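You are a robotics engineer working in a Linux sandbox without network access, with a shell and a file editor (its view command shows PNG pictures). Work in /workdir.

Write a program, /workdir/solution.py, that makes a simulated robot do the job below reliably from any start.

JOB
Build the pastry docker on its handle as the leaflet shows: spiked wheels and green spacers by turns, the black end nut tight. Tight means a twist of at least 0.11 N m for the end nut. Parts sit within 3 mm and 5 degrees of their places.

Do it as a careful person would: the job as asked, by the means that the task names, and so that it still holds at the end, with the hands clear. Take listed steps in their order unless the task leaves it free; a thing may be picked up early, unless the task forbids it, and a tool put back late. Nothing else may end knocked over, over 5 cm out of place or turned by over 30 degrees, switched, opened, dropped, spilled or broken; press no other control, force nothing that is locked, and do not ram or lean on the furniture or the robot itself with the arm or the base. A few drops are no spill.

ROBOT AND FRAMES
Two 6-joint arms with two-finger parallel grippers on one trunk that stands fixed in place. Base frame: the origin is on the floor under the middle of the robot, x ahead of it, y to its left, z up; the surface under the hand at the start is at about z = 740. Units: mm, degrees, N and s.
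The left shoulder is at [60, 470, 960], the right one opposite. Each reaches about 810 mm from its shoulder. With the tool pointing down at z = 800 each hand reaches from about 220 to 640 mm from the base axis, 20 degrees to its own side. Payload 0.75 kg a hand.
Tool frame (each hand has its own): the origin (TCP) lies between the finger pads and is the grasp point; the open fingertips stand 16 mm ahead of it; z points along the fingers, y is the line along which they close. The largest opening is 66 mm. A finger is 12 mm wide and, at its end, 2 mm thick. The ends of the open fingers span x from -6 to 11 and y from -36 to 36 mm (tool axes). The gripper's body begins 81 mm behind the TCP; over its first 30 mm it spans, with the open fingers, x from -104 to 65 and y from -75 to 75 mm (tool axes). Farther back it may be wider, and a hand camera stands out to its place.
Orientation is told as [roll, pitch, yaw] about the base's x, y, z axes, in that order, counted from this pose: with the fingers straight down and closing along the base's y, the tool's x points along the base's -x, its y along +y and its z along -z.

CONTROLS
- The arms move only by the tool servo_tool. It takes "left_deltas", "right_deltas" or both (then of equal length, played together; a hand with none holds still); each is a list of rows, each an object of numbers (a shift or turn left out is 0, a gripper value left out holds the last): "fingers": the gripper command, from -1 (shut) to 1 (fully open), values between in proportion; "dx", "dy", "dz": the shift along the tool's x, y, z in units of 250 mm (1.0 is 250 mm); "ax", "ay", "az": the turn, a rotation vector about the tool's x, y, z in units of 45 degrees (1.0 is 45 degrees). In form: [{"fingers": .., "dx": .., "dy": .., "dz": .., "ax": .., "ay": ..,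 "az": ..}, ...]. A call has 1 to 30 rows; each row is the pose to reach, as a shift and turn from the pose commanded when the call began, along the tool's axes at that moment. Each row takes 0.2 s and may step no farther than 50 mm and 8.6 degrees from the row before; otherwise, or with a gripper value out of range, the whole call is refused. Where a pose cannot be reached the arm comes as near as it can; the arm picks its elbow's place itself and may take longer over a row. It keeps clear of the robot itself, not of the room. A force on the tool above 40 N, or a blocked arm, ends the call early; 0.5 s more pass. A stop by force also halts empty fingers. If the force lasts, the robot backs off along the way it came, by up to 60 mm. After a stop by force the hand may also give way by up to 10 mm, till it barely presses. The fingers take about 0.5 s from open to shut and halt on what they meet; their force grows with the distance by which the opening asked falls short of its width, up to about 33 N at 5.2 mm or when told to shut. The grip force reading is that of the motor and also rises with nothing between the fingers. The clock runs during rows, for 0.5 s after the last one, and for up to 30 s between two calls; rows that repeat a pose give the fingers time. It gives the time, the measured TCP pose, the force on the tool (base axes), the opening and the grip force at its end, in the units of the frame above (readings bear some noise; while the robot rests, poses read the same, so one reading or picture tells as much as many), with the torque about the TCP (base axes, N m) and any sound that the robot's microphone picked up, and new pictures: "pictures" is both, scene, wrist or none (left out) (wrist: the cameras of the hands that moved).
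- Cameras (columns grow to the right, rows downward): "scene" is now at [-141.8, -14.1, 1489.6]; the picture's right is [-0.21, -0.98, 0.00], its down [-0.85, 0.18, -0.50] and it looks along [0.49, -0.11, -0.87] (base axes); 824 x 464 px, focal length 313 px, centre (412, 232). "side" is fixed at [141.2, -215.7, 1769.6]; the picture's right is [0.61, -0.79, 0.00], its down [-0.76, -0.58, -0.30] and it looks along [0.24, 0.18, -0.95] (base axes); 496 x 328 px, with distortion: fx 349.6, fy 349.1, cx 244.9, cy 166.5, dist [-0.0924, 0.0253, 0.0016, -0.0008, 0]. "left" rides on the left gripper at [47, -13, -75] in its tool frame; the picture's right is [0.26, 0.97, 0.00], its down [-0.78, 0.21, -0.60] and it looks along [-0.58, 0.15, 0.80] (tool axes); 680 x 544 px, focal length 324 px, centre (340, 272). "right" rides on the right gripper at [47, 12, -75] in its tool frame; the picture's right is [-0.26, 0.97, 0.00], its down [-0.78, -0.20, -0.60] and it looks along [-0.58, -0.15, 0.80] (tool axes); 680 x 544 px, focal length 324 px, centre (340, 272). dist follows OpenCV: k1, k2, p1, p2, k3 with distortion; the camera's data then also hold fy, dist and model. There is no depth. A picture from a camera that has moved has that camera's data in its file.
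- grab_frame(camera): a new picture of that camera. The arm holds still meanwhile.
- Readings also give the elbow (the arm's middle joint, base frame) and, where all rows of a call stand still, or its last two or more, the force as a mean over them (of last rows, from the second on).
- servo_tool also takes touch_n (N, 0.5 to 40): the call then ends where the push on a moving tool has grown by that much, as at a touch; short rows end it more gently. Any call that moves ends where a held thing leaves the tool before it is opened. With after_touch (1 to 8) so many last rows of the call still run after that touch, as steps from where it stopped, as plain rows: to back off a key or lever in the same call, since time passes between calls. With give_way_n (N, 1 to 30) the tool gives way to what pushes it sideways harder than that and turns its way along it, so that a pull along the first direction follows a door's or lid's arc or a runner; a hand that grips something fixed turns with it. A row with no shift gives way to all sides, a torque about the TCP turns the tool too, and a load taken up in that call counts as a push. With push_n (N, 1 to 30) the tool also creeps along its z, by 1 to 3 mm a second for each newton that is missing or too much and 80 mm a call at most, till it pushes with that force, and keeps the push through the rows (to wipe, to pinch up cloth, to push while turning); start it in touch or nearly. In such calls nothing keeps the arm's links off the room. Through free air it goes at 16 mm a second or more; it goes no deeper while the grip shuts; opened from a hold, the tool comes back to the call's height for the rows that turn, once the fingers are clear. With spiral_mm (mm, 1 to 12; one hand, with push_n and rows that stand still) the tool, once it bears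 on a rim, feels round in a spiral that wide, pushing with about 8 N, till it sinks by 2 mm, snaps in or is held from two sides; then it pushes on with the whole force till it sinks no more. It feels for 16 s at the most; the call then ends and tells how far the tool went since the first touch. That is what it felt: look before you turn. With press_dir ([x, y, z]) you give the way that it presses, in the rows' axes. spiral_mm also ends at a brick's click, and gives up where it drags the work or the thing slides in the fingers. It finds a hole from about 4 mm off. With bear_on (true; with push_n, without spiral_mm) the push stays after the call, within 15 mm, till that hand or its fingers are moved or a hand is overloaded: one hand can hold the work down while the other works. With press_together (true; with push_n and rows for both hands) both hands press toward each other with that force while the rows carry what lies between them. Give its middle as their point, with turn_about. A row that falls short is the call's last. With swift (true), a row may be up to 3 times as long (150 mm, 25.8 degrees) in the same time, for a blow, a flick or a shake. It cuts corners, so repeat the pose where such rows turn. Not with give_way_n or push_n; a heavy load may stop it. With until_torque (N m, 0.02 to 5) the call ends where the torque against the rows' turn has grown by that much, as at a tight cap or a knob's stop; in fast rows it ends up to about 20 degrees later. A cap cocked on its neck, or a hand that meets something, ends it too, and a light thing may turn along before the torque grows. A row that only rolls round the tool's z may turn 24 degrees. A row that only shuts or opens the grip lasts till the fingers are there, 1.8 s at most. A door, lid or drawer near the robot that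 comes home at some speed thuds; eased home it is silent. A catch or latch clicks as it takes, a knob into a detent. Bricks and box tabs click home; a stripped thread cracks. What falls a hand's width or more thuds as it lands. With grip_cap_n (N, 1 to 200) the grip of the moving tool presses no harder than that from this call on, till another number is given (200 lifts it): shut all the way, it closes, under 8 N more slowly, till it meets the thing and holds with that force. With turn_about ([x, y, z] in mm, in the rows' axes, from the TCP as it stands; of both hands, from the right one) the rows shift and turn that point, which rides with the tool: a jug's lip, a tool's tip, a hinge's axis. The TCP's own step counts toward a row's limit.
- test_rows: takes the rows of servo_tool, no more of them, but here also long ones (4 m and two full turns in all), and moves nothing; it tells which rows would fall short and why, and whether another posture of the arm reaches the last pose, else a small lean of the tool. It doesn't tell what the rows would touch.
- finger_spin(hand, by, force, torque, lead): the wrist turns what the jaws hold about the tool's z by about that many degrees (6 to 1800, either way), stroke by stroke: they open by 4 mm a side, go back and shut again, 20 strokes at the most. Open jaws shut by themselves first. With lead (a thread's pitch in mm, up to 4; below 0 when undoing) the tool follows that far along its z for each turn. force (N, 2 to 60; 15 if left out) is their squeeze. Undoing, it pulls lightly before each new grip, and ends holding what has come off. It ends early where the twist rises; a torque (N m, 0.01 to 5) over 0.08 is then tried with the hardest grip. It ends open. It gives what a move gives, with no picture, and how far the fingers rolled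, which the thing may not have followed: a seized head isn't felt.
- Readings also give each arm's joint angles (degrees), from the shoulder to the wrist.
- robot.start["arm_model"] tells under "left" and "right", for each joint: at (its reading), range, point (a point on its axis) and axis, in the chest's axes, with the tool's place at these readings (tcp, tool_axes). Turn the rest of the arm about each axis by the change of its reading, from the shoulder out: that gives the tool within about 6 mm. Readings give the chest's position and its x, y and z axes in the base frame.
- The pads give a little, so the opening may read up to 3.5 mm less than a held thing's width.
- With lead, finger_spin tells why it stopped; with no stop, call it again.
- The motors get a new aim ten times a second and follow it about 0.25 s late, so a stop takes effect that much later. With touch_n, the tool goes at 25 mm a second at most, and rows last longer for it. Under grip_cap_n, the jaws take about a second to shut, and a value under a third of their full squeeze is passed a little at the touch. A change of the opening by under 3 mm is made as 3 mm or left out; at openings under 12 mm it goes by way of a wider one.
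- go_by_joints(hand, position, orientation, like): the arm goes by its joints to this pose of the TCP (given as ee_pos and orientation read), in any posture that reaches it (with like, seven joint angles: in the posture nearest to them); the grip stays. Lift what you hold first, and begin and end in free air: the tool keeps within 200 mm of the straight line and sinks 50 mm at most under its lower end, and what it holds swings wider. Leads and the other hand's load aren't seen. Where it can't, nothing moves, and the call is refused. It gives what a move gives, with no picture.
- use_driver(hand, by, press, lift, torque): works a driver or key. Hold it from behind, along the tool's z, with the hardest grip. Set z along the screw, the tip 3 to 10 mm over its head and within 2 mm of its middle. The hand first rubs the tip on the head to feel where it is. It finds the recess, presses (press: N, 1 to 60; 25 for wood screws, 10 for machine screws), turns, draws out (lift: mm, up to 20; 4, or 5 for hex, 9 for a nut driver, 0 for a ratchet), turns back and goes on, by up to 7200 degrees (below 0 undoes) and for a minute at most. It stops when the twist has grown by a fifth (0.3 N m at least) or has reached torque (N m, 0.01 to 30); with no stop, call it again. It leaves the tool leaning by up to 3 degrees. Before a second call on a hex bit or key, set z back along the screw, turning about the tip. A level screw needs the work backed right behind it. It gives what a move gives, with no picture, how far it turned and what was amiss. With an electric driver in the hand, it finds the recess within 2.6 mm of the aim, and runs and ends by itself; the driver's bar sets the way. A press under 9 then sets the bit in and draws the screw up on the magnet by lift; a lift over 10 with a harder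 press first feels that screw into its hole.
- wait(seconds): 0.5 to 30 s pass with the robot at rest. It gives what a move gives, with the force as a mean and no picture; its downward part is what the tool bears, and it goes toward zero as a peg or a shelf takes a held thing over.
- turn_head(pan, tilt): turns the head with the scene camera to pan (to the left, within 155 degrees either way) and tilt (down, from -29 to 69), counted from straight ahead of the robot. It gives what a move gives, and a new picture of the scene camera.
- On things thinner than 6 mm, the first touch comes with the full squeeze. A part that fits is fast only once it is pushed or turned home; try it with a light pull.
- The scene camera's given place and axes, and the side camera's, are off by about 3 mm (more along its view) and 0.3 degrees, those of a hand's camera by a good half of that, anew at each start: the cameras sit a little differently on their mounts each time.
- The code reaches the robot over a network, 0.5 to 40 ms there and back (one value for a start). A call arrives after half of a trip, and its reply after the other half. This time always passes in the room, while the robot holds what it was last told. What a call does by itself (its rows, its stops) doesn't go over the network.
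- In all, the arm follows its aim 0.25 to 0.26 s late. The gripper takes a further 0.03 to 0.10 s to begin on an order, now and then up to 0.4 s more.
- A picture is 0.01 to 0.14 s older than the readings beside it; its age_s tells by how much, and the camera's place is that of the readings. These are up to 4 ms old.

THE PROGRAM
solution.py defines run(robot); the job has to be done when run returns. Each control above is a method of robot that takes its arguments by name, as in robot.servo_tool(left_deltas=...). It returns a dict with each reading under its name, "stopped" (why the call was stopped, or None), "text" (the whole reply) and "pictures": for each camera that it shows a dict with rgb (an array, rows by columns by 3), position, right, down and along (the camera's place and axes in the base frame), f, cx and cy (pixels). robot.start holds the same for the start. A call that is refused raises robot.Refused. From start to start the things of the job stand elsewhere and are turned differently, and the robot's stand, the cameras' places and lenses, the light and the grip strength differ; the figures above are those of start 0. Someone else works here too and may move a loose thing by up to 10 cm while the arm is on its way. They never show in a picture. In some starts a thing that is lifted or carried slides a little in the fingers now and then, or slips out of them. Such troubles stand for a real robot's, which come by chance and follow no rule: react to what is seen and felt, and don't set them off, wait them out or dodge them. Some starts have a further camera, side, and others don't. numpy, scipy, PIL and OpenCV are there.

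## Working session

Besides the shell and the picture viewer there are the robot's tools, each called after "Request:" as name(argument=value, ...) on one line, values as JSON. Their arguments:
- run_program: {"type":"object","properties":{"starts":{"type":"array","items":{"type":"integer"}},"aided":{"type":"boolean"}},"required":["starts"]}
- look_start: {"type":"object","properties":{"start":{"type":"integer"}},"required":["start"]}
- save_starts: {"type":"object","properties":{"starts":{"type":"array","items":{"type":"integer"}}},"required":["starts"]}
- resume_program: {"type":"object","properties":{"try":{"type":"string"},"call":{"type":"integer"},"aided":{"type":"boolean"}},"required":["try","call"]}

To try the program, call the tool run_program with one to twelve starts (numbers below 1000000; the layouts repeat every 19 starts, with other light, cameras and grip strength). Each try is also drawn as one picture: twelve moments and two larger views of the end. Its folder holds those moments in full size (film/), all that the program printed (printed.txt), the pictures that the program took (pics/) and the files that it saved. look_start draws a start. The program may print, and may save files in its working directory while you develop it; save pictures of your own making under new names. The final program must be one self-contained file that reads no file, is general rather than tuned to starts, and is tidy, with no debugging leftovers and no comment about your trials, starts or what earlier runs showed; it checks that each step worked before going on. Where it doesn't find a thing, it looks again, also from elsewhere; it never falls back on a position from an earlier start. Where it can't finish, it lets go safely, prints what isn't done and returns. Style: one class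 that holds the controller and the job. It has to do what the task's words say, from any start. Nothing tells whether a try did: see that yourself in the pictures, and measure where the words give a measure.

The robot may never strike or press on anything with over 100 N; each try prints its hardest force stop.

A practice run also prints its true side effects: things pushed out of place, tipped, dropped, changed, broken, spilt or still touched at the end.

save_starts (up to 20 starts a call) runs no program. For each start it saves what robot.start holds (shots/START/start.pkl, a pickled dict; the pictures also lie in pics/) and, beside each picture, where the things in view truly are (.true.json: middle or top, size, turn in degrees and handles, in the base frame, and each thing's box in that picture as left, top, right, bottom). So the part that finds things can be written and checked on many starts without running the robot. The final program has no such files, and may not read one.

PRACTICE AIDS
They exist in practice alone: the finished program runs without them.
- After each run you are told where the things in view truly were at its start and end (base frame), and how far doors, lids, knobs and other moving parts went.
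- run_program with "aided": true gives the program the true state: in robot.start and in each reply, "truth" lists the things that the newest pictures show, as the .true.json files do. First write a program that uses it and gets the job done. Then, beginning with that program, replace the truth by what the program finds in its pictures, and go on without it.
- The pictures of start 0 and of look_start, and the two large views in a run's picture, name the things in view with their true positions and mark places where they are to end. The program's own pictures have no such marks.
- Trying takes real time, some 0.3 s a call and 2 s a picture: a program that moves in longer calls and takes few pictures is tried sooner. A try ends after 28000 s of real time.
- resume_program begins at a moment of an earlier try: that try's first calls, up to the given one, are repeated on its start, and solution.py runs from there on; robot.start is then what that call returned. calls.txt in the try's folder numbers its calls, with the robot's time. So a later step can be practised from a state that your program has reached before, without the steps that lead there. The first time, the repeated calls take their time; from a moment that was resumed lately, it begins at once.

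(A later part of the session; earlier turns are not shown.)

```bash
cd /workdir && ls -la . dev src runs && cat src/10_head.py src/20_kin.py
```

```text
.:
total 40
drwxr-xr-x  8 agent agent 4096 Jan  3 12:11 .
drwxr-xr-x 22 root  root  4096 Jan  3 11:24 ..
drwxr-xr-x  2 agent agent 4096 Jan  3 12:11 dev
drwxr-xr-x  2 agent agent 4096 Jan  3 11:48 pics
drwxr-xr-x  8 agent agent 4096 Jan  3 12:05 runs
drwxr-xr-x 21 agent agent 4096 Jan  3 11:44 shots
-rw-r--r--  1 agent agent 3419 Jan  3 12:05 solution.py
drwxr-xr-x  2 agent agent 4096 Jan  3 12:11 src
drwxr-xr-x  3 agent agent 4096 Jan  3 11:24 start0
-rw-r--r--  1 agent agent  792 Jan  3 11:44 truth.py

dev:
total 51428
drwxr-xr-x 2 agent agent     4096 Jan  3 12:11 .
drwxr-xr-x 8 agent agent     4096 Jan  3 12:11 ..
-rw-r--r-- 1 agent agent 26199780 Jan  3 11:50 V3.pkl
-rw-r--r-- 1 agent agent 26199780 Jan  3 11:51 V5.pkl
-rw-r--r-- 1 agent agent     2035 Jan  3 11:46 base.py
-rw-r--r-- 1 agent agent      323 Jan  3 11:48 cam.py
-rw-r--r-- 1 agent agent    33579 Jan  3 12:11 core.py
-rw-r--r-- 1 agent agent     1308 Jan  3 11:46 e1.py
-rw-r--r-- 1 agent agent     1772 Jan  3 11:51 e2.py
-rw-r--r-- 1 agent agent     1384 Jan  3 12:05 e3.py
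-rw-r--r-- 1 agent agent     3550 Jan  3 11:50 edge.py
-rw-r--r-- 1 agent agent   130180 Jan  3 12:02 fr.pkl
-rw-r--r-- 1 agent agent     1160 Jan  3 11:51 kin.py
-rw-r--r-- 1 agent agent      677 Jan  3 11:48 sheet.py
-rw-r--r-- 1 agent agent     1011 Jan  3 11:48 t1.py
-rw-r--r-- 1 agent agent     3297 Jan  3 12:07 t10.py
-rw-r--r-- 1 agent agent     1220 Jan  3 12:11 t11.py
-rw-r--r-- 1 agent agent      677 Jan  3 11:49 t2.py
-rw-r--r-- 1 agent agent     2963 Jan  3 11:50 t3.py
-rw-r--r-- 1 agent agent     1221 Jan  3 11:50 t4.py
-rw-r--r-- 1 agent agent     4497 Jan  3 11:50 t5.py
-rw-r--r-- 1 agent agent     1469 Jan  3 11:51 t6.py
-rw-r--r-- 1 agent agent      836 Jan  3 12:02 t7.py
-rw-r--r-- 1 agent agent     1012 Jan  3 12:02 t8.py
-rw-r--r-- 1 agent agent      804 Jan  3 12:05 t9.py

runs:
total 32
drwxr-xr-x 8 agent agent 4096 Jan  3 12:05 .
drwxr-xr-x 8 agent agent 4096 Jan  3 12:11 ..
drwxr-xr-x 3 agent agent 4096 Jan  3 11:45 002_start3
drwxr-xr-x 4 agent agent 4096 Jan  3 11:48 003_start0
drwxr-xr-x 4 agent agent 4096 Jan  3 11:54 004_start0
drwxr-xr-x 4 agent agent 4096 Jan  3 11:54 004_start1
drwxr-xr-x 4 agent agent 4096 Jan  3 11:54 004_start2
drwxr-xr-x 4 agent agent 4096 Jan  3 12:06 005_start0

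src:
total 48
drwxr-xr-x 2 agent agent  4096 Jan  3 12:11 .
drwxr-xr-x 8 agent agent  4096 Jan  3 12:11 ..
-rw-r--r-- 1 agent agent  4882 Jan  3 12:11 10_head.py
-rw-r--r-- 1 agent agent  8121 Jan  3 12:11 20_kin.py
-rw-r--r-- 1 agent agent 20576 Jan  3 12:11 30_vision.py
"""Builds the pastry docker: five wheels and four spacers by turns, then the end nut.

The hand cameras find the parts and the cradle by their outlines. Every picture also corrects an
estimate of how far the joints truly are from their readings, so all poses in the job are true
poses in one map. Lengths are in mm, angles in degrees, poses are 4 x 4 matrices.
"""
from types import SimpleNamespace as Record

import cv2
import numpy as np
from scipy import ndimage


# ---------------------------------------------------------------- geometry

def rotation(vector):
    return cv2.Rodrigues(np.radians(np.asarray(vector, float)))[0]


def rotation_vector(matrix):
    return np.degrees(cv2.Rodrigues(np.ascontiguousarray(matrix[:3, :3]))[0].ravel())


def pose(place=(0, 0, 0), axes=np.eye(3)):
    result = np.eye(4)
    result[:3, :3], result[:3, 3] = axes, place
    return result


def inverse(frame):
    return pose(-frame[:3, :3].T @ frame[:3, 3], frame[:3, :3].T)


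def carry(frame, points):
    return np.asarray(points, float) @ frame[:3, :3].T + frame[:3, 3]


def nudged(frame, shift=(0, 0, 0), turn=(0, 0, 0)):
    """The pose shifted and turned about its own origin, both along the outer axes."""
    return pose(frame[:3, 3] + shift, rotation(turn) @ frame[:3, :3])


def difference(frame, other):
    """The shift and turn that take the other pose to this one."""
    return np.r_[frame[:3, 3] - other[:3, 3], rotation_vector(frame[:3, :3] @ other[:3, :3].T)]


def tool_axes(yaw, pitch=0.0, roll=0.0):
    return (rotation((0, 0, yaw)) @ rotation((0, pitch, 0)) @ rotation((roll, 0, 0))
            @ np.diag([-1.0, 1.0, -1.0]))


def heading(vector):
    return np.degrees(np.arctan2(vector[1], vector[0]))


def lathe(profile, sides=32):
    """Corners of a body of revolution about z, from (radius, height) pairs."""
    angle = np.arange(sides) * 2 * np.pi / sides
    return np.vstack([np.c_[r * np.cos(angle), r * np.sin(angle), np.full(sides, z)] for r, z in profile])


def box(xs, ys, zs):
    return np.array([(x, y, z) for x in xs for y in ys for z in zs], float)


def lying(points):
    """A body of revolution about z laid along x."""
    return points[:, [2, 0, 1]]


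# ---------------------------------------------------------------- the robot and the kit

TABLE = 740.0
HANDS = ("right", "left")
JOINTS = [0, 1, 3, 4, 5, 6]                 # the joints that move, among the seven that are read
DEAD_BAND = np.array([0.15, 1.05, 0.38, 0.18, 0.25, 0.15])  # how far friction holds each joint back
FULL_OPENING = 66.0
FINGERTIP = 16.0

# Outlines are unions of convex bodies. A part's origin is the middle of its underside.
SPIKE = lying(lathe([(2.9, 18.4), (1.0, 26.9)], 12)) + (0, 0, 5)
KINDS = {
    "wheel": Record(radius=27.0, height=10.0, shade="bright", tilt_floor=0.7,
                    bodies=[lathe([(18.5, 0), (18.9, 0.4), (18.9, 9.6), (18.5, 10)], 48)]
                    + [SPIKE @ rotation((0, 0, 30 * k)).T for k in range(12)]),
    "spacer": Record(radius=9.5, height=10.0, shade="not_red", tilt_floor=4.0,
                     bodies=[lathe([(9.1, 0), (9.5, 0.4), (9.5, 9.6), (9.1, 10)])]),
    "nut": Record(radius=12.5, height=16.0, shade="dark", tilt_floor=6.0,
                  bodies=[lathe([(11.5, 0), (12.2, 1), (12.2, 11), (11, 13), (7, 15), (1, 16)])]),
}
ORDER = ["wheel", "spacer"] * 4 + ["wheel", "nut"]

# The cradle's origin is on the table under the axle; its x runs along the handle.
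COLLAR, SHOULDER, AXLE_TIP = 31.0, 122.0, 133.0
CRADLE = [box((-26, 191.3), (-32, 32), (0, 10)), box((96.5, 187), (-24.1, 24.1), (10, 80.8))]
HANDLE = [lying(lathe([(12, 72), (12, 177)], 16)) + (0, 0, 77), lying(lathe([(4, 43), (4, 75)], 8)) + (0, 0, 77),
          lathe([(4, 20), (4, 80)], 8) + (47, 0, 0), lathe([(4, 20), (4, AXLE_TIP)], 12)]


def finger_bodies(opening):
    """The two finger blades, then the two finger roots, in the tool frame."""
    blade = np.array([(9.4, -0.3, 16), (-0.4, -0.3, 16), (9.4, 1.6, 16), (-0.4, 1.6, 16), (19.5, 4.9, -38),
                      (19.5, 27.7, -38), (-27, 7.1, -58), (-27, 25, -58)])
    root = box((-27, 24), (5.5, 30), (-43, -66))
    return [(body + (0, opening / 2, 0)) * (1, side, 1) for body in (blade, root) for side in (-1, 1)]


class Trouble(Exception):
    """A step of the job could not be done."""


class DockerBuilder:
    """The controller of both arms and the job that they do."""

    def __init__(self, robot):
        self.robot = robot
        self.arms = {hand: self.make_arm(hand) for hand in HANDS}
        self.note(robot.start)
        # The map: joint errors of both arms, the cradle's x, y and yaw, then x and y of each part.
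        self.state, self.covariance = np.zeros(15), np.zeros((15, 15))
        self.cradle_found = False
        self.parts, self.stack = [], []
        for arm in self.arms.values():
            self.start_estimate(arm)

    # ------------------------------------------------------------ kinematics

    def make_arm(self, hand):
        start = self.robot.start
        model = start["arm_model"][hand]
        chest = pose(start["chest position"], np.array(start["chest axes"]).T)
        axes = np.array(model["axis"])[JOINTS] @ chest[:3, :3].T
        left, _, right = np.linalg.svd(np.array(model["tool_axes"]).T)
        arm = Record(hand=hand, side=1 if hand == "left" else -1, zero=np.array(model["at"])[JOINTS],
                     limits=np.array(model["range"])[JOINTS], points=carry(chest, model["point"])[JOINTS],
                     axes=axes / np.linalg.norm(axes, axis=1)[:, None], home=chest @ pose(model["tcp"], left @ right),
                     errors=slice(6 * HANDS.index(hand), 6 * HANDS.index(hand) + 6),
                     lag=np.zeros(6), held=None, fingers=1.0)
        arm.shoulder = arm.points[1]
        arm.wrist = carry(inverse(arm.home), arm.points[4])
        arm.given_mount = inverse(self.read_pose(start, hand)) @ self.camera_pose(start["pictures"][hand])
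        arm.mount = arm.given_mount
        return arm

    @staticmethod
    def read_pose(reply, hand):
        roll, pitch, yaw = reply[hand + "_orientation"]
        return pose(reply[hand + "_ee_pos"], tool_axes(yaw, pitch, roll))

    @staticmethod
    def camera_pose(picture):
        left, _, right = np.linalg.svd(np.array([picture["right"], picture["down"], picture["along"]]).T)
        return pose(picture["position"], left @ right)

    @staticmethod
    def forward(arm, joints, about=None):
        """The tool's pose and, per degree of each joint, the motion of a point that rides on it."""
        frame, axes, points = np.eye(4), np.zeros((6, 3)), np.zeros((6, 3))
        for k, angle in enumerate(joints - arm.zero):
            axes[k], points[k] = frame[:3, :3] @ arm.axes[k], carry(frame, arm.points[k])
            turn = rotation(arm.axes[k] * angle)
            frame = frame @ pose(arm.points[k] - turn @ arm.points[k], turn)
        tool = frame @ arm.home
        lever = (tool[:3, 3] if about is None else about) - points
        return tool, np.vstack([np.radians(np.cross(axes, lever)).T, axes.T])

    def solve(self, arm, goal, seed):
        """The joint angles near the seed that give a pose, or None."""
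        joints = np.array(seed, float)
        for _ in range(40):
            tool, jacobian = self.forward(arm, joints)
            miss = difference(goal, tool)
            if np.abs(miss).max() < 0.01:
                return joints
            step = np.linalg.solve(jacobian.T @ jacobian + 1e-5 * np.eye(6), jacobian.T @ miss)
            joints += step / max(1.0, np.abs(step[:5]).max() / 15, abs(step[5]) / 45)
            joints[2] = max(joints[2], 14.0)
        return None

    def motors_for(self, arm, goal):
        """The motor angles that put the tool at a true pose, or None where that is out of easy reach."""
        wrist = carry(goal, arm.wrist) - arm.shoulder
        if not 170 < np.linalg.norm(wrist) < 591:
            return None
        swing = -arm.side * heading(wrist)
        joints = self.solve(arm, goal, (swing, 30, 70, 0, 80, swing + arm.side * heading(-goal[:3, 0])))
        if joints is None:
            return None
        joints[5] = (joints[5] + 180) % 360 - 180
        motors = joints - self.state[arm.errors]
        inside = (motors > arm.limits[:, 0] + 4) & (motors < arm.limits[:, 1] - 4)
        return motors if inside.all() and abs(motors[3]) < 80 and motors[4] > 20 else None

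    def tool(self, arm, motors=None):
        """The tool's true pose."""
        return self.forward(arm, (arm.motors if motors is None else motors) + self.state[arm.errors])[0]

    # ------------------------------------------------------------ motion

    def note(self, reply):
        self.reply = reply
        for hand, arm in self.arms.items():
            rough = np.array(reply[hand + "_joint angles"], float)[JOINTS]
            exact = self.solve(arm, self.read_pose(reply, hand), rough)
            arm.motors = rough if exact is None else exact
            arm.opening, arm.squeeze = reply[hand + "_opening"], reply[hand + "_grasp_force"]
            arm.force = np.array(reply[hand + "_wrist_force"], float)
        return reply

    def follow(self, arm, path, settle=0, **options):
        """Drives the motors through a list of angles, one row each, leading every joint by its friction."""
        path = list(path)
        while path:
            before, command = arm.motors, arm.motors + arm.lag
            origin = inverse(self.forward(arm, command)[0])
            reached, lag, rows, last = before, arm.lag, [], np.eye(4)
            while path and len(rows) < 24:
                goal = path.pop(0)
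                way = np.sign(goal - reached) * (np.abs(goal - reached) > 0.06)
                lag = np.where(way == 0, lag, way * np.maximum(DEAD_BAND, way * lag))
                reached = np.where(way == 0, reached, goal)
                command = reached + lag
                step = origin @ self.forward(arm, command)[0]
                gap = difference(step, last)
                count = int(max(np.linalg.norm(gap[:3]) / 48, np.linalg.norm(gap[3:]) / 8.4)) + 1
                rows += [self.row(arm, nudged(last, gap[:3] * k / count, gap[3:] * k / count))
                         for k in range(1, count + 1)]
                last = step
            rows += [] if path else rows[-1:] * settle
            reply = self.note(self.robot.servo_tool(**{arm.hand + "_deltas": rows}, **options))
            if reply["stopped"]:
                arm.lag = np.zeros(6)
                return reply["stopped"]
            moved = np.abs(arm.motors - before) > 0.5
            lag = np.clip(command - arm.motors, -DEAD_BAND - 0.3, DEAD_BAND + 0.3)
            arm.lag = np.where(moved & (way != 0), lag + 0.5 * (way * DEAD_BAND - lag), lag)
        return None

    @staticmethod
    def row(arm, step):
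        numbers = np.r_[step[:3, 3] / 250, rotation_vector(step) / 45]
        return dict(zip(("dx", "dy", "dz", "ax", "ay", "az"), numbers.tolist()), fingers=float(arm.fingers))

    def line(self, arm, motors, goal, pace):
        """Motor angles along a straight line to a true pose, a pace apart."""
        start, errors = self.tool(arm, motors), self.state[arm.errors]
        gap = difference(goal, start)
        count = int(max(np.linalg.norm(gap[:3]) / pace, np.linalg.norm(gap[3:]) / 6)) + 1
        path = []
        for k in range(1, count + 1):
            joints = self.solve(arm, nudged(start, gap[:3] * k / count, gap[3:] * k / count), motors + errors)
            if joints is None:
                raise Trouble(f"the {arm.hand} arm cannot reach that far")
            motors = joints - errors
            path.append(motors)
        return path

    def sweep(self, arm, motors, goal, pace):
        """Motor angles along an even turn of all joints, a pace apart."""
        gap = difference(self.tool(arm, goal), self.tool(arm, motors))
        turn = max(np.linalg.norm(gap[3:]), np.abs(goal - motors).max())
        count = int(max(np.linalg.norm(gap[:3]) / pace, turn / 7)) + 1
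        return [motors + (goal - motors) * k / count for k in range(1, count + 1)]

    def slide(self, arm, goal, pace=15.0, **options):
        return self.follow(arm, self.line(arm, arm.motors, goal, pace), **options)

    def place_exactly(self, arm, goal, within, tries=6):
        """Corrects the tool until it is within (sideways, vertical) mm of the goal."""
        for attempt in range(tries + 1):
            miss = difference(goal, self.tool(arm))
            if np.hypot(*miss[:2]) < within[0] and abs(miss[2]) < within[1] and np.abs(miss[3:]).max() < 1.2:
                return True
            if attempt < tries:
                self.slide(arm, goal, 10.0)
        return False

    def set_fingers(self, arm, opening, **options):
        arm.fingers = 2 * opening / FULL_OPENING - 1
        rows = [{"fingers": float(arm.fingers)}]
        return self.note(self.robot.servo_tool(**{arm.hand + "_deltas": rows}, **options))
```

```bash
cd /workdir && cat src/30_vision.py
```

```text
    # ------------------------------------------------------------ outlines in a picture

    def make_view(self, arm, picture):
        rgb = np.asarray(picture["rgb"], np.float32)
        motors = self.solve(arm, self.camera_pose(picture) @ inverse(arm.given_mount), arm.motors)
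        grey = rgb.mean(axis=2)
        view = Record(rgb=rgb, focal=picture["f"], centre=np.array([picture["cx"], picture["cy"]]),
                      motors=arm.motors if motors is None else motors,
                      shades={"bright": grey, "dark": -grey, "not_red": -rgb[..., 0], "not_blue": -rgb[..., 2]})
        self.aim_view(arm, view)
        return view

    def aim_view(self, arm, view):
        view.tool = self.tool(arm, view.motors)
        view.camera = view.tool @ arm.mount

    @staticmethod
    def project(view, points):
        local = (points - view.camera[:3, 3]) @ view.camera[:3, :3]
        depth = np.maximum(local[..., 2], 1.0)
        return view.centre + view.focal * local[..., :2] / depth[..., None], depth

    def cover(self, view, bodies, margin=0):
        """The mask of the pixels that convex bodies hide."""
        mask = np.zeros(view.rgb.shape[:2], np.uint8)
        for body in bodies:
            pixels, depth = self.project(view, body)
            if (depth > 1).sum() > 2:
                hull = cv2.convexHull(np.round((pixels[depth > 1] - 0.5) * 16).astype(np.int32))
                cv2.fillConvexPoly(mask, hull, 1, shift=4)
        if margin:
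            mask = cv2.dilate(mask, cv2.getStructuringElement(cv2.MORPH_ELLIPSE, (2 * margin + 1,) * 2))
        return mask > 0

    def outline(self, view, bodies, hidden):
        """Points on the visible outer edge of convex bodies, with their pixels and outward normals."""
        points, normals = [np.zeros((0, 3))], [np.zeros((0, 2))]
        for body in bodies:
            pixels, depth = self.project(view, body)
            if depth.min() < 5:
                continue
            first = cv2.convexHull(pixels.astype(np.float32), returnPoints=False)[:, 0]
            second = np.roll(first, -1)
            side = pixels[second] - pixels[first]
            length = np.linalg.norm(side, axis=1) + 1e-9
            ends = np.cumsum(length)
            along = np.arange(0.5, ends[-1], np.clip(ends[-1] / 250, 1.5, 4))
            k = np.searchsorted(ends, along)
            share = 1 - (ends[k] - along) / length[k]
            share = share * depth[first[k]] / (share * depth[first[k]] + (1 - share) * depth[second[k]])
            points.append(body[first[k]] + (body[second[k]] - body[first[k]]) * share[:, None])
            normals.append(side[k, ::-1] * (1, -1) / length[k, None])
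        points, normals = np.vstack(points), np.vstack(normals)
        pixels = self.project(view, points)[0]
        beyond = np.floor(pixels + 2 * normals).astype(int)
        keep = ((beyond >= 5) & (beyond < np.array(hidden.shape[::-1]) - 5)).all(axis=1)
        keep[keep] = ~(hidden | self.cover(view, bodies))[beyond[keep, 1], beyond[keep, 0]]
        return points[keep], pixels[keep], normals[keep]

    @staticmethod
    def find_edges(shade, pixels, normals, reach):
        """Along each normal, where the shade falls most steeply, and by what share."""
        steps = np.arange(-reach - 1.5, reach + 1.6, 0.5, dtype=np.float32)
        places = (pixels[:, None] - 0.5 + normals[:, None] * steps[:, None]).astype(np.float32)
        profile = cv2.remap(shade, places, None, cv2.INTER_LINEAR, borderMode=cv2.BORDER_REPLICATE)
        fall, steps = profile[:, :-4] - profile[:, 4:], steps[2:-2]
        rows = np.arange(len(fall))
        best = 1 + (fall * (1 - 0.3 * (steps / steps[-1]) ** 2))[:, 1:-1].argmax(axis=1)
        before, peak, after = fall[rows, best - 1], fall[rows, best], fall[rows, best + 1]
        fine = np.clip(0.5 * (before - after) / np.minimum(before - 2 * peak + after, -1e-6), -1, 1)
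        level = np.maximum(np.abs(profile[rows, best]), np.abs(profile[rows, best + 4])) + 10
        return steps[best] + 0.5 * fine, np.where(peak >= 0.9 * np.maximum(before, after), peak / level, 0)

    def fit(self, view, bodies, guess, shade, hidden, spread, reaches=(5, 3, 2, 2)):
        """Moves a model from a guessed pose until its outline lies on the picture's edges.

        The result holds the pose, the share of the outline that has an edge under it, and what the
        edges alone say about a further shift and turn (information and pull)."""
        frame, swell = guess, 0.0
        prior = np.diag(1 / np.r_[spread, 0.3] ** 2)
        for reach in reaches:
            points, pixels, normals = self.outline(view, [carry(frame, body) for body in bodies], hidden)
            if len(points) < 15:
                return None
            offset, contrast = self.find_edges(view.shades[shade], pixels, normals, reach)
            depth = self.project(view, points)[1]
            slope = np.c_[normals, -((pixels - view.centre) * normals).sum(axis=1) / view.focal]
            slope = slope * (view.focal / depth)[:, None] @ view.camera[:3, :3].T
            jacobian = np.c_[slope, np.radians(np.cross(points - frame[:3, 3], slope)), np.ones(len(points))]
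            drift, step = np.r_[difference(frame, guess), swell], np.zeros(7)
            for scale in (reach, 0.5 * reach, 0.3 * reach):
                miss = offset - swell - jacobian @ step
                weight = (contrast > 0.05) / (1 + (miss / scale) ** 2) ** 2 / (0.09 * max(1.0, len(points) / 40))
                information = jacobian.T @ (jacobian * weight[:, None])
                step = np.linalg.solve(information + prior, jacobian.T @ (weight * (offset - swell)) - prior @ drift)
            miss = offset - swell - jacobian @ step
            frame, swell = nudged(frame, step[:3], step[3:6]), swell + step[6]
        pull = jacobian.T @ (weight * miss)
        share = information[:6, 6] / (information[6, 6] + prior[6, 6])
        return Record(pose=frame, count=len(points), support=np.mean((np.abs(miss) < 0.9) & (contrast > 0.05)),
                      information=information[:6, :6] - np.outer(share, information[6, :6]),
                      pull=pull[:6] - share * (pull[6] - prior[6, 6] * swell))

    def calibrate_camera(self, arm, picture):
        """Finds where the camera truly sits on the hand from the outline of the open fingertips."""
        view = self.make_view(arm, picture)
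        view.camera = arm.given_mount
        blades = finger_bodies(arm.opening)[:2]
        tips = self.cover(view, [box((-16, 20), (-60, 60), (-15, 22))])
        found = self.fit(view, blades, np.eye(4), "dark", ~tips, (2, 2, 2, 0.1, 0.1, 0.1), (14, 9, 5, 3, 2, 2))
        if found and found.support > 0.6:
            arm.mount = inverse(found.pose) @ arm.given_mount
            return True
        return False

    # ------------------------------------------------------------ finding things

    def hand_cover(self, arm, view, with_part=True):
        bodies = [carry(view.tool, body) for body in finger_bodies(arm.opening)]
        if arm.held and with_part:
            kind = KINDS[arm.held.kind]
            bodies.append(carry(view.tool @ arm.held.grip, lathe([(kind.radius, 0), (kind.radius, kind.height)])))
        return self.cover(view, bodies, 4)

    def handle_bodies(self):
        """The handle and what is on its axle."""
        bodies, height = list(HANDLE), COLLAR
        for name in self.stack:
            bodies.append(lathe([(KINDS[name].radius, height), (KINDS[name].radius, height + KINDS[name].height)]))
            height += KINDS[name].height
        return [carry(self.cradle(), body) for body in bodies]

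    def table_image(self, view, hidden):
        """The picture as seen from straight above, 1 mm a pixel, with a mask of what is seen well."""
        x, y = np.meshgrid(np.arange(140.0, 760), np.arange(-580.0, 400), indexing="ij")
        points = np.stack([x, y, np.full_like(x, TABLE + 6)], axis=-1)
        pixels, depth = self.project(view, points)
        pixels = (pixels - 0.5).astype(np.float32)
        rgb = cv2.remap(cv2.GaussianBlur(view.rgb, (0, 0), 0.6), pixels, None, cv2.INTER_LINEAR)
        ray = points - view.camera[:3, 3]
        steep = -ray[..., 2] / np.linalg.norm(ray, axis=-1)
        seen = (cv2.remap((~hidden).astype(np.uint8), pixels, None, cv2.INTER_NEAREST) > 0)
        seen &= (depth > 1) & (steep > 0.5) & (view.focal * steep / depth > 0.45)
        if seen.any():
            grey = rgb.mean(axis=2)
            plain = seen & (grey >= np.median(grey[seen]))
            rgb = rgb / np.maximum(np.median(rgb[plain] / (grey[plain, None] + 1), axis=0), 0.3)
        return Record(rgb=rgb.astype(np.float32), seen=seen, points=points)

    def spot_parts(self, table):
        """Rough (kind, place, yaw) of whatever looks like a wheel, a spacer or the nut."""
        x, y = np.meshgrid(np.arange(-27.0, 28), np.arange(-27.0, 28), indexing="ij")
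        radius, angle = np.hypot(x, y), np.arctan2(y, x)

        def mean(image, low, high, wave=1.0):
            ring = (radius >= low) & (radius <= high)
            return cv2.filter2D(image, -1, (ring * wave / ring.sum()).astype(np.float32))

        seen, grey = table.seen.astype(np.float32), table.rgb.mean(axis=2) + 1
        detail = (grey / cv2.GaussianBlur(grey, (0, 0), 3) - 1) * seen
        spikes = mean(detail, 20, 25.5, np.cos(12 * angle)) + 1j * mean(detail, 20, 25.5, np.sin(12 * angle))
        green = (table.rgb[..., 1] - table.rgb[..., [0, 2]].max(axis=2)) / (table.rgb[..., 1] + 15) * seen
        tint = np.ptp(table.rgb, axis=2) / (grey + 20)
        around = mean(grey * seen, 17, 21) / np.maximum(mean(seen, 17, 21), 0.1)
        scores = {
            "wheel": np.abs(spikes) / np.sqrt(np.abs(mean(detail ** 2, 20, 25.5)) + 4e-4) / 0.3,
            "spacer": (mean(green, 4, 9) - 1.5 * np.abs(mean(green, 15, 19))) / 0.09,
            "nut": (1 - mean(grey, 0, 11) / (around + 1) - mean(tint, 0, 11)) / 0.3,
        }
        spots = []
        for name, score in scores.items():
            size = KINDS[name].radius
            score = score * (mean(seen, 0, size) > (0.7 if name == "wheel" else 0.85))
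            peaks = np.argwhere((score > 1) & (score == ndimage.maximum_filter(score, 31)))
            for i, j in sorted(peaks, key=lambda peak: -score[tuple(peak)])[:10]:
                spots.append((name, table.points[i, j] - (0, 0, 6), np.degrees(np.angle(spikes[i, j])) / 12))
        return spots

    def spot_cradle(self, view, hidden):
        """The rough x, y and yaw of the brown cradle, or None."""
        red, blue = view.rgb[..., 0], view.rgb[..., 2]
        warmth = (red - blue) / (red + blue + 20)
        brown = np.clip((warmth - np.median(warmth[~hidden])) / 0.12, 0, 1).astype(np.float32)
        brown = cv2.GaussianBlur(np.where(hidden, np.float32(0.5), brown), (0, 0), 2)
        inside = np.vstack([box(range(-18, 90, 12), (-24, 24), (10,)), box(range(104, 185, 16), (-17, 17), (80,))])
        outside = np.vstack([box(range(-18, 90, 12), (-42, 42), (5,)), box((-37,), range(-24, 25, 8), (5,))])
        places = box(np.arange(200, 560, 4), np.arange(-380, 60, 4), (TABLE,))
        best = (0.6, None)
        for yaw in range(-30, 31, 3):
            score = 0
            for points, sign in ((inside, 1), (outside, -1)):
                pixels = self.project(view, places[:, None] + points @ rotation((0, 0, yaw)).T)[0]
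                score = score + sign * cv2.remap(brown, pixels.astype(np.float32), None, cv2.INTER_LINEAR,
                                                 borderValue=0.5).mean(axis=1)
            if score.max() > best[0]:
                best = (score.max(), np.r_[places[score.argmax(), :2], yaw])
        return best[1]

    # ------------------------------------------------------------ the map

    def start_estimate(self, arm):
        """Joint errors turn the hand by some degrees, but shift it by little."""
        shift = self.forward(arm, arm.motors, about=carry(self.tool(arm), (0, 0, -60)))[1][:3]
        information = np.diag(1 / np.array([1.0, 2.5, 3, 3, 3.5, 3.5]) ** 2) + shift.T @ shift / 7 ** 2
        self.covariance[arm.errors, arm.errors] = np.linalg.inv(information)
        arm.last_look = arm.motors
        arm.calibrated = self.calibrate_camera(arm, self.robot.start["pictures"][arm.hand])

    def cradle(self):
        return pose((*self.state[12:14], TABLE), rotation((0, 0, self.state[14])))

    def place_of(self, part):
        return np.r_[self.state[part.slots], TABLE]

    def loosen(self, slots, values, spread):
        """Starts the estimate of a thing's place afresh."""
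        self.state[slots] = values
        self.covariance[slots, :] = self.covariance[:, slots] = 0
        self.covariance[slots, slots] = spread ** 2

    def add_part(self, name, place, yaw=0.0):
        size = len(self.state)
        self.state, self.covariance = np.r_[self.state, 0, 0], np.pad(self.covariance, (0, 2))
        part = Record(kind=name, slots=[size, size + 1], yaw=yaw, seen=0, failures=0)
        self.loosen(part.slots, place[:2], 60.0)
        self.parts.append(part)
        return part

    def drop_part(self, part):
        self.parts = [other for other in self.parts if other is not part]

    def update_map(self, arm, view, sightings):
        """Corrects the map by fitted poses, each given as (slots, fit, least error in 6 axes).

        Returns for each how badly it disagrees with the corrected map."""
        self.aim_view(arm, view)
        seen = [inverse(view.tool) @ found.pose for _, found, _ in sightings]
        prior, state = self.state.copy(), self.state.copy()
        for _ in range(4):
            information, pull, misfits = np.zeros_like(self.covariance), np.zeros_like(state), []
            for (slots, found, floor), local in zip(sightings, seen):
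                joints = view.motors + state[arm.errors]
                measured = self.forward(arm, joints)[0] @ local
                yaw = state[slots[2]] if len(slots) == 3 else heading(measured[:3, 0])
                miss = difference(pose((*state[slots[:2]], TABLE), rotation((0, 0, yaw))), measured)
                jacobian = np.zeros((6, len(state)))
                jacobian[:, arm.errors] = -self.forward(arm, joints, about=measured[:3, 3])[1]
                jacobian[[0, 1, 5][:len(slots)], slots] = 1
                soften = np.linalg.inv(np.eye(6) + found.information * np.square(floor))
                weight = soften @ found.information
                force = soften @ found.pull - weight @ miss
                information += jacobian.T @ weight @ jacobian
                pull += jacobian.T @ force
                misfits.append(force @ np.linalg.solve(weight + 1e-3 * np.eye(6), force))
            covariance = np.linalg.solve(np.eye(len(state)) + self.covariance @ information, self.covariance)
            state = prior + covariance @ (pull + information @ (state - prior))
        return Record(state=state, covariance=(covariance + covariance.T) / 2, misfits=misfits)

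    def adopt(self, arm, view, update):
        self.state, self.covariance = update.state, update.covariance
        self.aim_view(arm, view)

    def see_parts(self, arm, view, hidden):
        """Finds the loose parts in a picture, matches them to the map and corrects it."""
        table = self.table_image(view, hidden)
        finds = []
        for name, place, yaw in self.spot_parts(table):
            kind, eye = KINDS[name], view.camera[:3, 3]
            distance = np.linalg.norm(place - eye)
            found = self.fit(view, kind.bodies, pose(place, rotation((0, 0, yaw))), kind.shade, hidden,
                             (0.05 * distance,) * 3 + (3, 3, 5), (2 + int(900 / distance), 3, 2, 2))
            if found and found.support > 0.6 and abs(found.pose[2, 3] - TABLE) < 0.1 * distance:
                ray = found.pose[:3, 3] - eye
                finds.append(Record(kind=name, fit=found, place=(eye + ray * (TABLE - eye[2]) / ray[2])[:2],
                                    floor=(0.2 + distance / 700,) * 3 + (kind.tilt_floor,) * 2 + (1e3,)))
        self.match(arm, view, finds)
        while finds:
            update = self.update_map(arm, view, [(find.part.slots, find.fit, find.floor) for find in finds])
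            worst = finds[int(np.argmax(update.misfits))]
            if max(update.misfits) < 25:
                before = view.tool
                self.adopt(arm, view, update)
                for find in finds:
                    find.part.yaw = heading((view.tool @ inverse(before) @ find.fit.pose)[:3, 0])
                    find.part.seen += 1
                break
            if worst.part.seen:
                worst.part.seen = 0
                self.loosen(worst.part.slots, worst.place, 60.0)
            else:
                finds = [find for find in finds if find is not worst]
                self.drop_part(worst.part)
        clear = cv2.erode(table.seen.astype(np.uint8), np.ones((61, 61), np.uint8), borderValue=0)
        for part in self.parts:
            i, j = np.round(self.place_of(part) - table.points[0, 0])[:2].astype(int)
            in_view = 0 <= i < clear.shape[0] and 0 <= j < clear.shape[1] and clear[i, j]
            if in_view and not any(find.part is part for find in finds):
                part.seen = min(part.seen, 2) - 1
                if part.seen <= 0:
                    self.drop_part(part)
        return [find.part for find in finds]

    def match(self, arm, view, finds):
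        """Gives each find its part in the map, allowing for one common shift, or a new part."""
        known, best = list(self.parts), (0.0, {})
        gaps = {(i, j): self.place_of(part)[:2] - find.place for i, find in enumerate(finds)
                for j, part in enumerate(known) if part.kind == find.kind}
        if gaps:
            middle = np.r_[np.mean([find.place for find in finds], axis=0), TABLE]
            jacobian = self.forward(arm, view.motors + self.state[arm.errors], about=middle)[1][:2]
            doubt = np.sqrt(np.trace(jacobian @ self.covariance[arm.errors, arm.errors] @ jacobian.T)) + 5
        for shift in gaps.values():
            pairs = {}
            for i, j in sorted(gaps, key=lambda pair: np.linalg.norm(gaps[pair] - shift)):
                near = np.linalg.norm(gaps[i, j] - shift) < KINDS[finds[i].kind].radius + 8
                if near and i not in pairs and j not in pairs.values():
                    pairs[i] = j
            score = len(pairs) - (np.linalg.norm(shift) / (2.5 * doubt)) ** 2
            best = max(best, (score, pairs), key=lambda option: option[0])
        for i, find in enumerate(finds):
            find.part = known[best[1][i]] if i in best[1] else self.add_part(find.kind, find.place)

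    def see_cradle(self, arm, view, hidden):
        """Fits the cradle's outline and corrects the map by it. Tells whether that worked."""
        slots = [12, 13, 14]
        if not self.cradle_found:
            rough = self.spot_cradle(view, hidden)
            if rough is None:
                return False
            self.loosen(slots, rough, 60.0)
        hidden = hidden | self.cover(view, self.handle_bodies(), 3)
        found = self.fit(view, CRADLE, self.cradle(), "not_blue", hidden, (6, 6, 6, 1.5, 1.5, 3), (12, 8, 5, 3, 2, 2))
        if not found or found.support < 0.65 or found.count < 50:
            return False
        update = self.update_map(arm, view, [(slots, found, (0.2, 0.2, 0.3, 0.1, 0.1, 0.1))])
        if update.misfits[0] > 40:
            return False
        self.adopt(arm, view, update)
        self.cradle_found = True
        return True

    def snap(self, arm):
        return self.make_view(arm, self.robot.grab_frame(camera=arm.hand)["pictures"][arm.hand])

    def look(self, arm):
        """Takes a picture with a hand's camera and brings the map up to date with it."""
        view = self.snap(arm)
        travel = np.abs(view.motors - arm.last_look)
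        drift = np.full(len(self.state), 0.5 ** 2)
        drift[:15] = 0
        drift[arm.errors] = 0.03 ** 2 + (0.02 * np.minimum(travel, 40)) ** 2 + (0.01 * np.linalg.norm(travel[:5])) ** 2
        self.covariance += np.diag(drift)
        arm.last_look = view.motors
        hand = self.hand_cover(arm, view)
        fixed = [carry(self.cradle(), body) for body in CRADLE] + self.handle_bodies() if self.cradle_found else []
        view.parts = self.see_parts(arm, view, hand | self.cover(view, fixed, 2))
        view.shows_cradle = self.see_cradle(arm, view, hand)
        return view
```

```bash
cd /workdir && cat dev/t11.py dev/base.py dev/e3.py truth.py; cat dev/edge.py | head -40
```

```text
import sys,time; sys.path.insert(0,'dev'); sys.path.insert(0,'.')
from core import *
from truth import truth
import pickle
np.set_printoptions(suppress=True,linewidth=200,precision=1)
NAME={'spiked wheel':'wheel','green spacer':'spacer','end nut':'nut'}
class Fake:
    def __init__(s,d): s.start=d
    def grab_frame(s,camera): return s.start
for s in range(19):
    d=pickle.load(open(f'shots/{s}/start.pkl','rb')); t0=time.time(); b=DockerBuilder(Fake(d)); T=truth(s)
    H=[t for t in T if t['name']=='docker handle'][0]; a=np.radians(H['yaw']+90); O=np.r_[np.array(H['centre'][:2])-83.6*np.array([np.cos(a),np.sin(a)]),H['yaw']+90]
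    out=''
    for h in HANDS:
        arm=b.arms[h]; v=b.look(arm); out+=f" {h} cal {arm.calibrated} {difference(arm.mount,arm.given_mount)[:3]} n={len(v.parts)} cr={v.shows_cradle} dq={b.state[arm.errors]}"
    print(s,f'{time.time()-t0:.1f}s',out,'cradle err',b.state[12:15]-O)
    l=[]
    for p in b.parts:
        e=min((b.place_of(p)[:2]-t['centre'][:2] for t in T if NAME.get(t['name'])==p.kind),key=np.linalg.norm)
        l.append(f"{p.kind[0]}{p.seen}{np.round(e).astype(int)}" + ('' if np.linalg.norm(e)<25 else f' !!!{b.place_of(p)[:2]}'))
    print('    ',' '.join(l))
import numpy as np, pickle, time
from scipy.spatial.transform import Rotation as Rot
R0=np.diag([-1.,1.,-1.])
def rpy2R(o): return Rot.from_euler('xyz',o,degrees=True).as_matrix()@R0
class B:
    def __init__(s,robot):
        s.r=robot; s.last=robot.start; s.log=[]; s.keep(robot.start,'start')
    def keep(s,rep,tag):
        s.last=rep
        e={k:v for k,v in rep.items()}; e['tag']=tag
        s.log.append(e); return rep
    def save(s): pickle.dump(s.log,open('log.pkl','wb'))
    def pose(s,h): return np.array(s.last[h+'_ee_pos'],float), rpy2R(s.last[h+'_orientation'])
    def rows(s,h,p,R,step=30,astep=7,fingers=None,hold=0):
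        p0,Rc=s.pose(h)
        d=Rc.T@(np.array(p,float)-p0); w=Rot.from_matrix(Rc.T@R).as_rotvec(degrees=True)
        n=int(max(1,np.ceil(np.linalg.norm(d)/step),np.ceil(np.linalg.norm(w)/astep)))
        rows=[]
        for i in list(range(1,n+1))+[n]*hold:
            t=i/n
            row=dict(dx=d[0]*t/250,dy=d[1]*t/250,dz=d[2]*t/250,ax=w[0]*t/45,ay=w[1]*t/45,az=w[2]*t/45)
            if fingers is not None: row['fingers']=fingers
            rows.append({k:float(v) for k,v in row.items()})
        return rows
    def move(s,h,p,o,tag='',step=30,fingers=None,hold=0,**kw):
        R=rpy2R(o) if np.shape(o)==(3,) else o
        rep=s.r.servo_tool(**{h+'_deltas':s.rows(h,p,R,step=step,fingers=fingers,hold=hold)},**kw)
        s.keep(rep,tag); s.show(h,tag,p); return rep
    def show(s,h,tag,p=None):
        rep=s.last
        print(tag,h,'t',rep['clock'],'want',None if p is None else np.round(p,1),'got',rep[h+'_ee_pos'],rep[h+'_orientation'],'F',rep[h+'_wrist_force'],'T',rep[h+'_wrist_torque'],'open',rep[h+'_opening'],rep[h+'_grasp_force'],rep['stopped'])
    def grip(s,h,f,tag='grip',n=1,**kw):
        rep=s.r.servo_tool(**{h+'_deltas':[{'fingers':f}]*n},**kw); s.keep(rep,tag); s.show(h,tag); return rep
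    def pic(s,cam,tag='pic'):
        rep=s.r.grab_frame(camera=cam); last=s.last; s.keep(rep,tag)
        if 'left_ee_pos' not in rep: s.last=last
        return rep
def run(robot):
    b=B(robot)
    try:
        b.move('left',[380,170,980],[0,0,-45],'l')
        b.move('right',[330,-200,930],[0,0,0],'r',hold=1)
        def test(h,p,o):
            p0,Rc=b.pose(h); R=rpy2R(o); rows=[]
            for pp in ([p[0],p[1],p0[2]],p):
                d=Rc.T@(np.array(pp,float)-p0); w=Rot.from_matrix(Rc.T@R).as_rotvec(degrees=True)
                rows.append({k:float(v) for k,v in zip(('dx','dy','dz','ax','ay','az'),np.r_[d/250,w/45])})
            r=robot.test_rows(**{h+'_deltas':rows}); print(h,p,o,{k:v for k,v in r.items() if k not in('truth','pictures')})
        for p in ([260,-250,757],[230,-250,757],[200,-250,757],[170,-250,757],[204,-384,757],[207,-103,757],[460,-40,757],[500,0,757]):
            for o in ([0,0,0],[0,0,90],[0,25,0]): test('right',p,o)
        for f in (1,0.3,-0.4,-1):
            b.grip('right',f,n=3); b.grip('left',f,n=3); b.pic('right'); b.pic('left')
        b.grip('right',1,n=3); b.grip('left',1,n=3)
        b.move('left',[400,60,960],[0,-50,-75],'l',hold=1); b.move('left',[400,60,960],[0,-50,-75],'l',hold=1)
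        for o in (0,45,90,135,-45,-90):
            b.move('right',[420,-140,950],[0,0,o],'r',hold=1); b.pic('left')
        b.move('right',[330,-200,1000],[0,0,0],'r',hold=1)
        b.move('right',[280,-200,950],[0,30,0],'r',hold=1); b.pic('right'); b.pic('scene')
    finally:
        b.save()
import json,glob
def truth(s):
    out={}
    res=[]
    for f in glob.glob(f'shots/{s}/pics/000_*.true.json'):
        for t in json.load(open(f))['things']:
            k=(t['name'],tuple(t.get('centre',t.get('top',[0]))))
            if k not in out: out[k]=t
    return list(out.values())
if __name__=='__main__':
    import pickle
    for s in range(19):
        d=pickle.load(open(f'shots/{s}/start.pkl','rb'))
        print('---',s, d['left_ee_pos'], d['right_ee_pos'], d['head pan, tilt'], list(d['pictures']), d['chest position'], d['chest axes'][0])
        T=truth(s)
        for n in sorted(set(t['name'] for t in T)):
            print('  ',n,[ (t['centre'],t['yaw']) if n=='docker handle' else t['centre'] for t in T if t['name']==n], [t['size'] for t in T if t['name']==n][0])
import sys; sys.path.insert(0,'dev')
from cam import *
from scipy.ndimage import map_coordinates
def load(run):
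    L=pickle.load(open(f'runs/{run}/log.pkl','rb')); out=[]; last=None
    for e in L:
        if 'left_ee_pos' in e: last=e
        for c,p in (e.get('pictures') or {}).items():
            out.append(dict(cam=c,pic=p,rd=last,tag=e['tag'],truth=e.get('truth')))
    return L,out
def profiles(img,U,N,L,step=0.5):
    t=np.arange(-L,L+1e-6,step)
    X=(U[:,None,0]+N[:,None,0]*t).astype(np.float32); Y=(U[:,None,1]+N[:,None,1]*t).astype(np.float32)
    return t,cv2.remap(img,X-0.5,Y-0.5,cv2.INTER_LINEAR,borderMode=cv2.BORDER_REPLICATE)
def ring(r,z,n=32,ph=0):
    a=np.arange(n)*2*np.pi/n+ph
    return np.stack([r*np.cos(a),r*np.sin(a),np.full(n,float(z))],1)
def lathe(prof,n=32,ph=0): return np.vstack([ring(r,z,n,ph) for r,z in prof])
def Rz(a): 
    c,s=np.cos(a),np.sin(a); return np.array([[c,-s,0],[s,c,0],[0,0,1.]])
def wheel_prims(rd=19,r0=3.2,r1=1.2,rt=27):
    pr=[lathe([(rd-.4,0),(rd,.4),(rd,9.6),(rd-.4,10)],48)]
    sp=lathe([(r0,rd-.5),(r1,rt)],12)[:,[2,0,1]]+[0,0,5]
    return pr+[sp@Rz(k*np.pi/6).T for k in range(12)]
def outline(prims,pos,R,p,gap=3.0,clear=2.5,others=()):
    H,W=p['rgb'].shape[:2]; mask=np.zeros((H,W),np.uint8)
    P=[];N=[];K=[];I=[]
    for k,V in enumerate(list(prims)+list(others)):
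        if ((V-pos)@R[:,2]).min()<10: continue
        u=proj(V,pos,R,p['f'],p['cx'],p['cy'])
        idx=cv2.convexHull(u.astype(np.float32),returnPoints=False)[:,0]
        cv2.fillConvexPoly(mask,np.round((u[idx]-.5)*16).astype(np.int32),1,shift=4)
        if k>=len(prims): continue
        nx=np.roll(idx,-1); d=u[nx]-u[idx]; ln=np.linalg.norm(d,axis=1)+1e-9; cum=np.r_[0,np.cumsum(ln)]
        s=np.arange(gap/2,cum[-1],gap); e=np.searchsorted(cum,s)-1; t=((s-cum[e])/ln[e])[:,None]
        za=((V[idx[e]]-pos)@R[:,2])[:,None]; zb=((V[nx[e]]-pos)@R[:,2])[:,None]; t=t*za/(t*za+(1-t)*zb)
        P.append(V[idx[e]]*(1-t)+V[nx[e]]*t); N.append(np.stack([d[e,1],-d[e,0]],1)/ln[e,None]); K.append(np.full(len(e),k)); I.append(np.c_[idx[e],nx[e],t])
    if not P: return np.zeros((0,3)),np.zeros((0,2)),np.zeros((0,2)),np.zeros(0,int),np.zeros((0,3))
    P=np.vstack(P);N=np.vstack(N);K=np.concatenate(K);I=np.vstack(I)
    U=proj(P,pos,R,p['f'],p['cx'],p['cy']); Q=np.floor(U+clear*N).astype(int)
```

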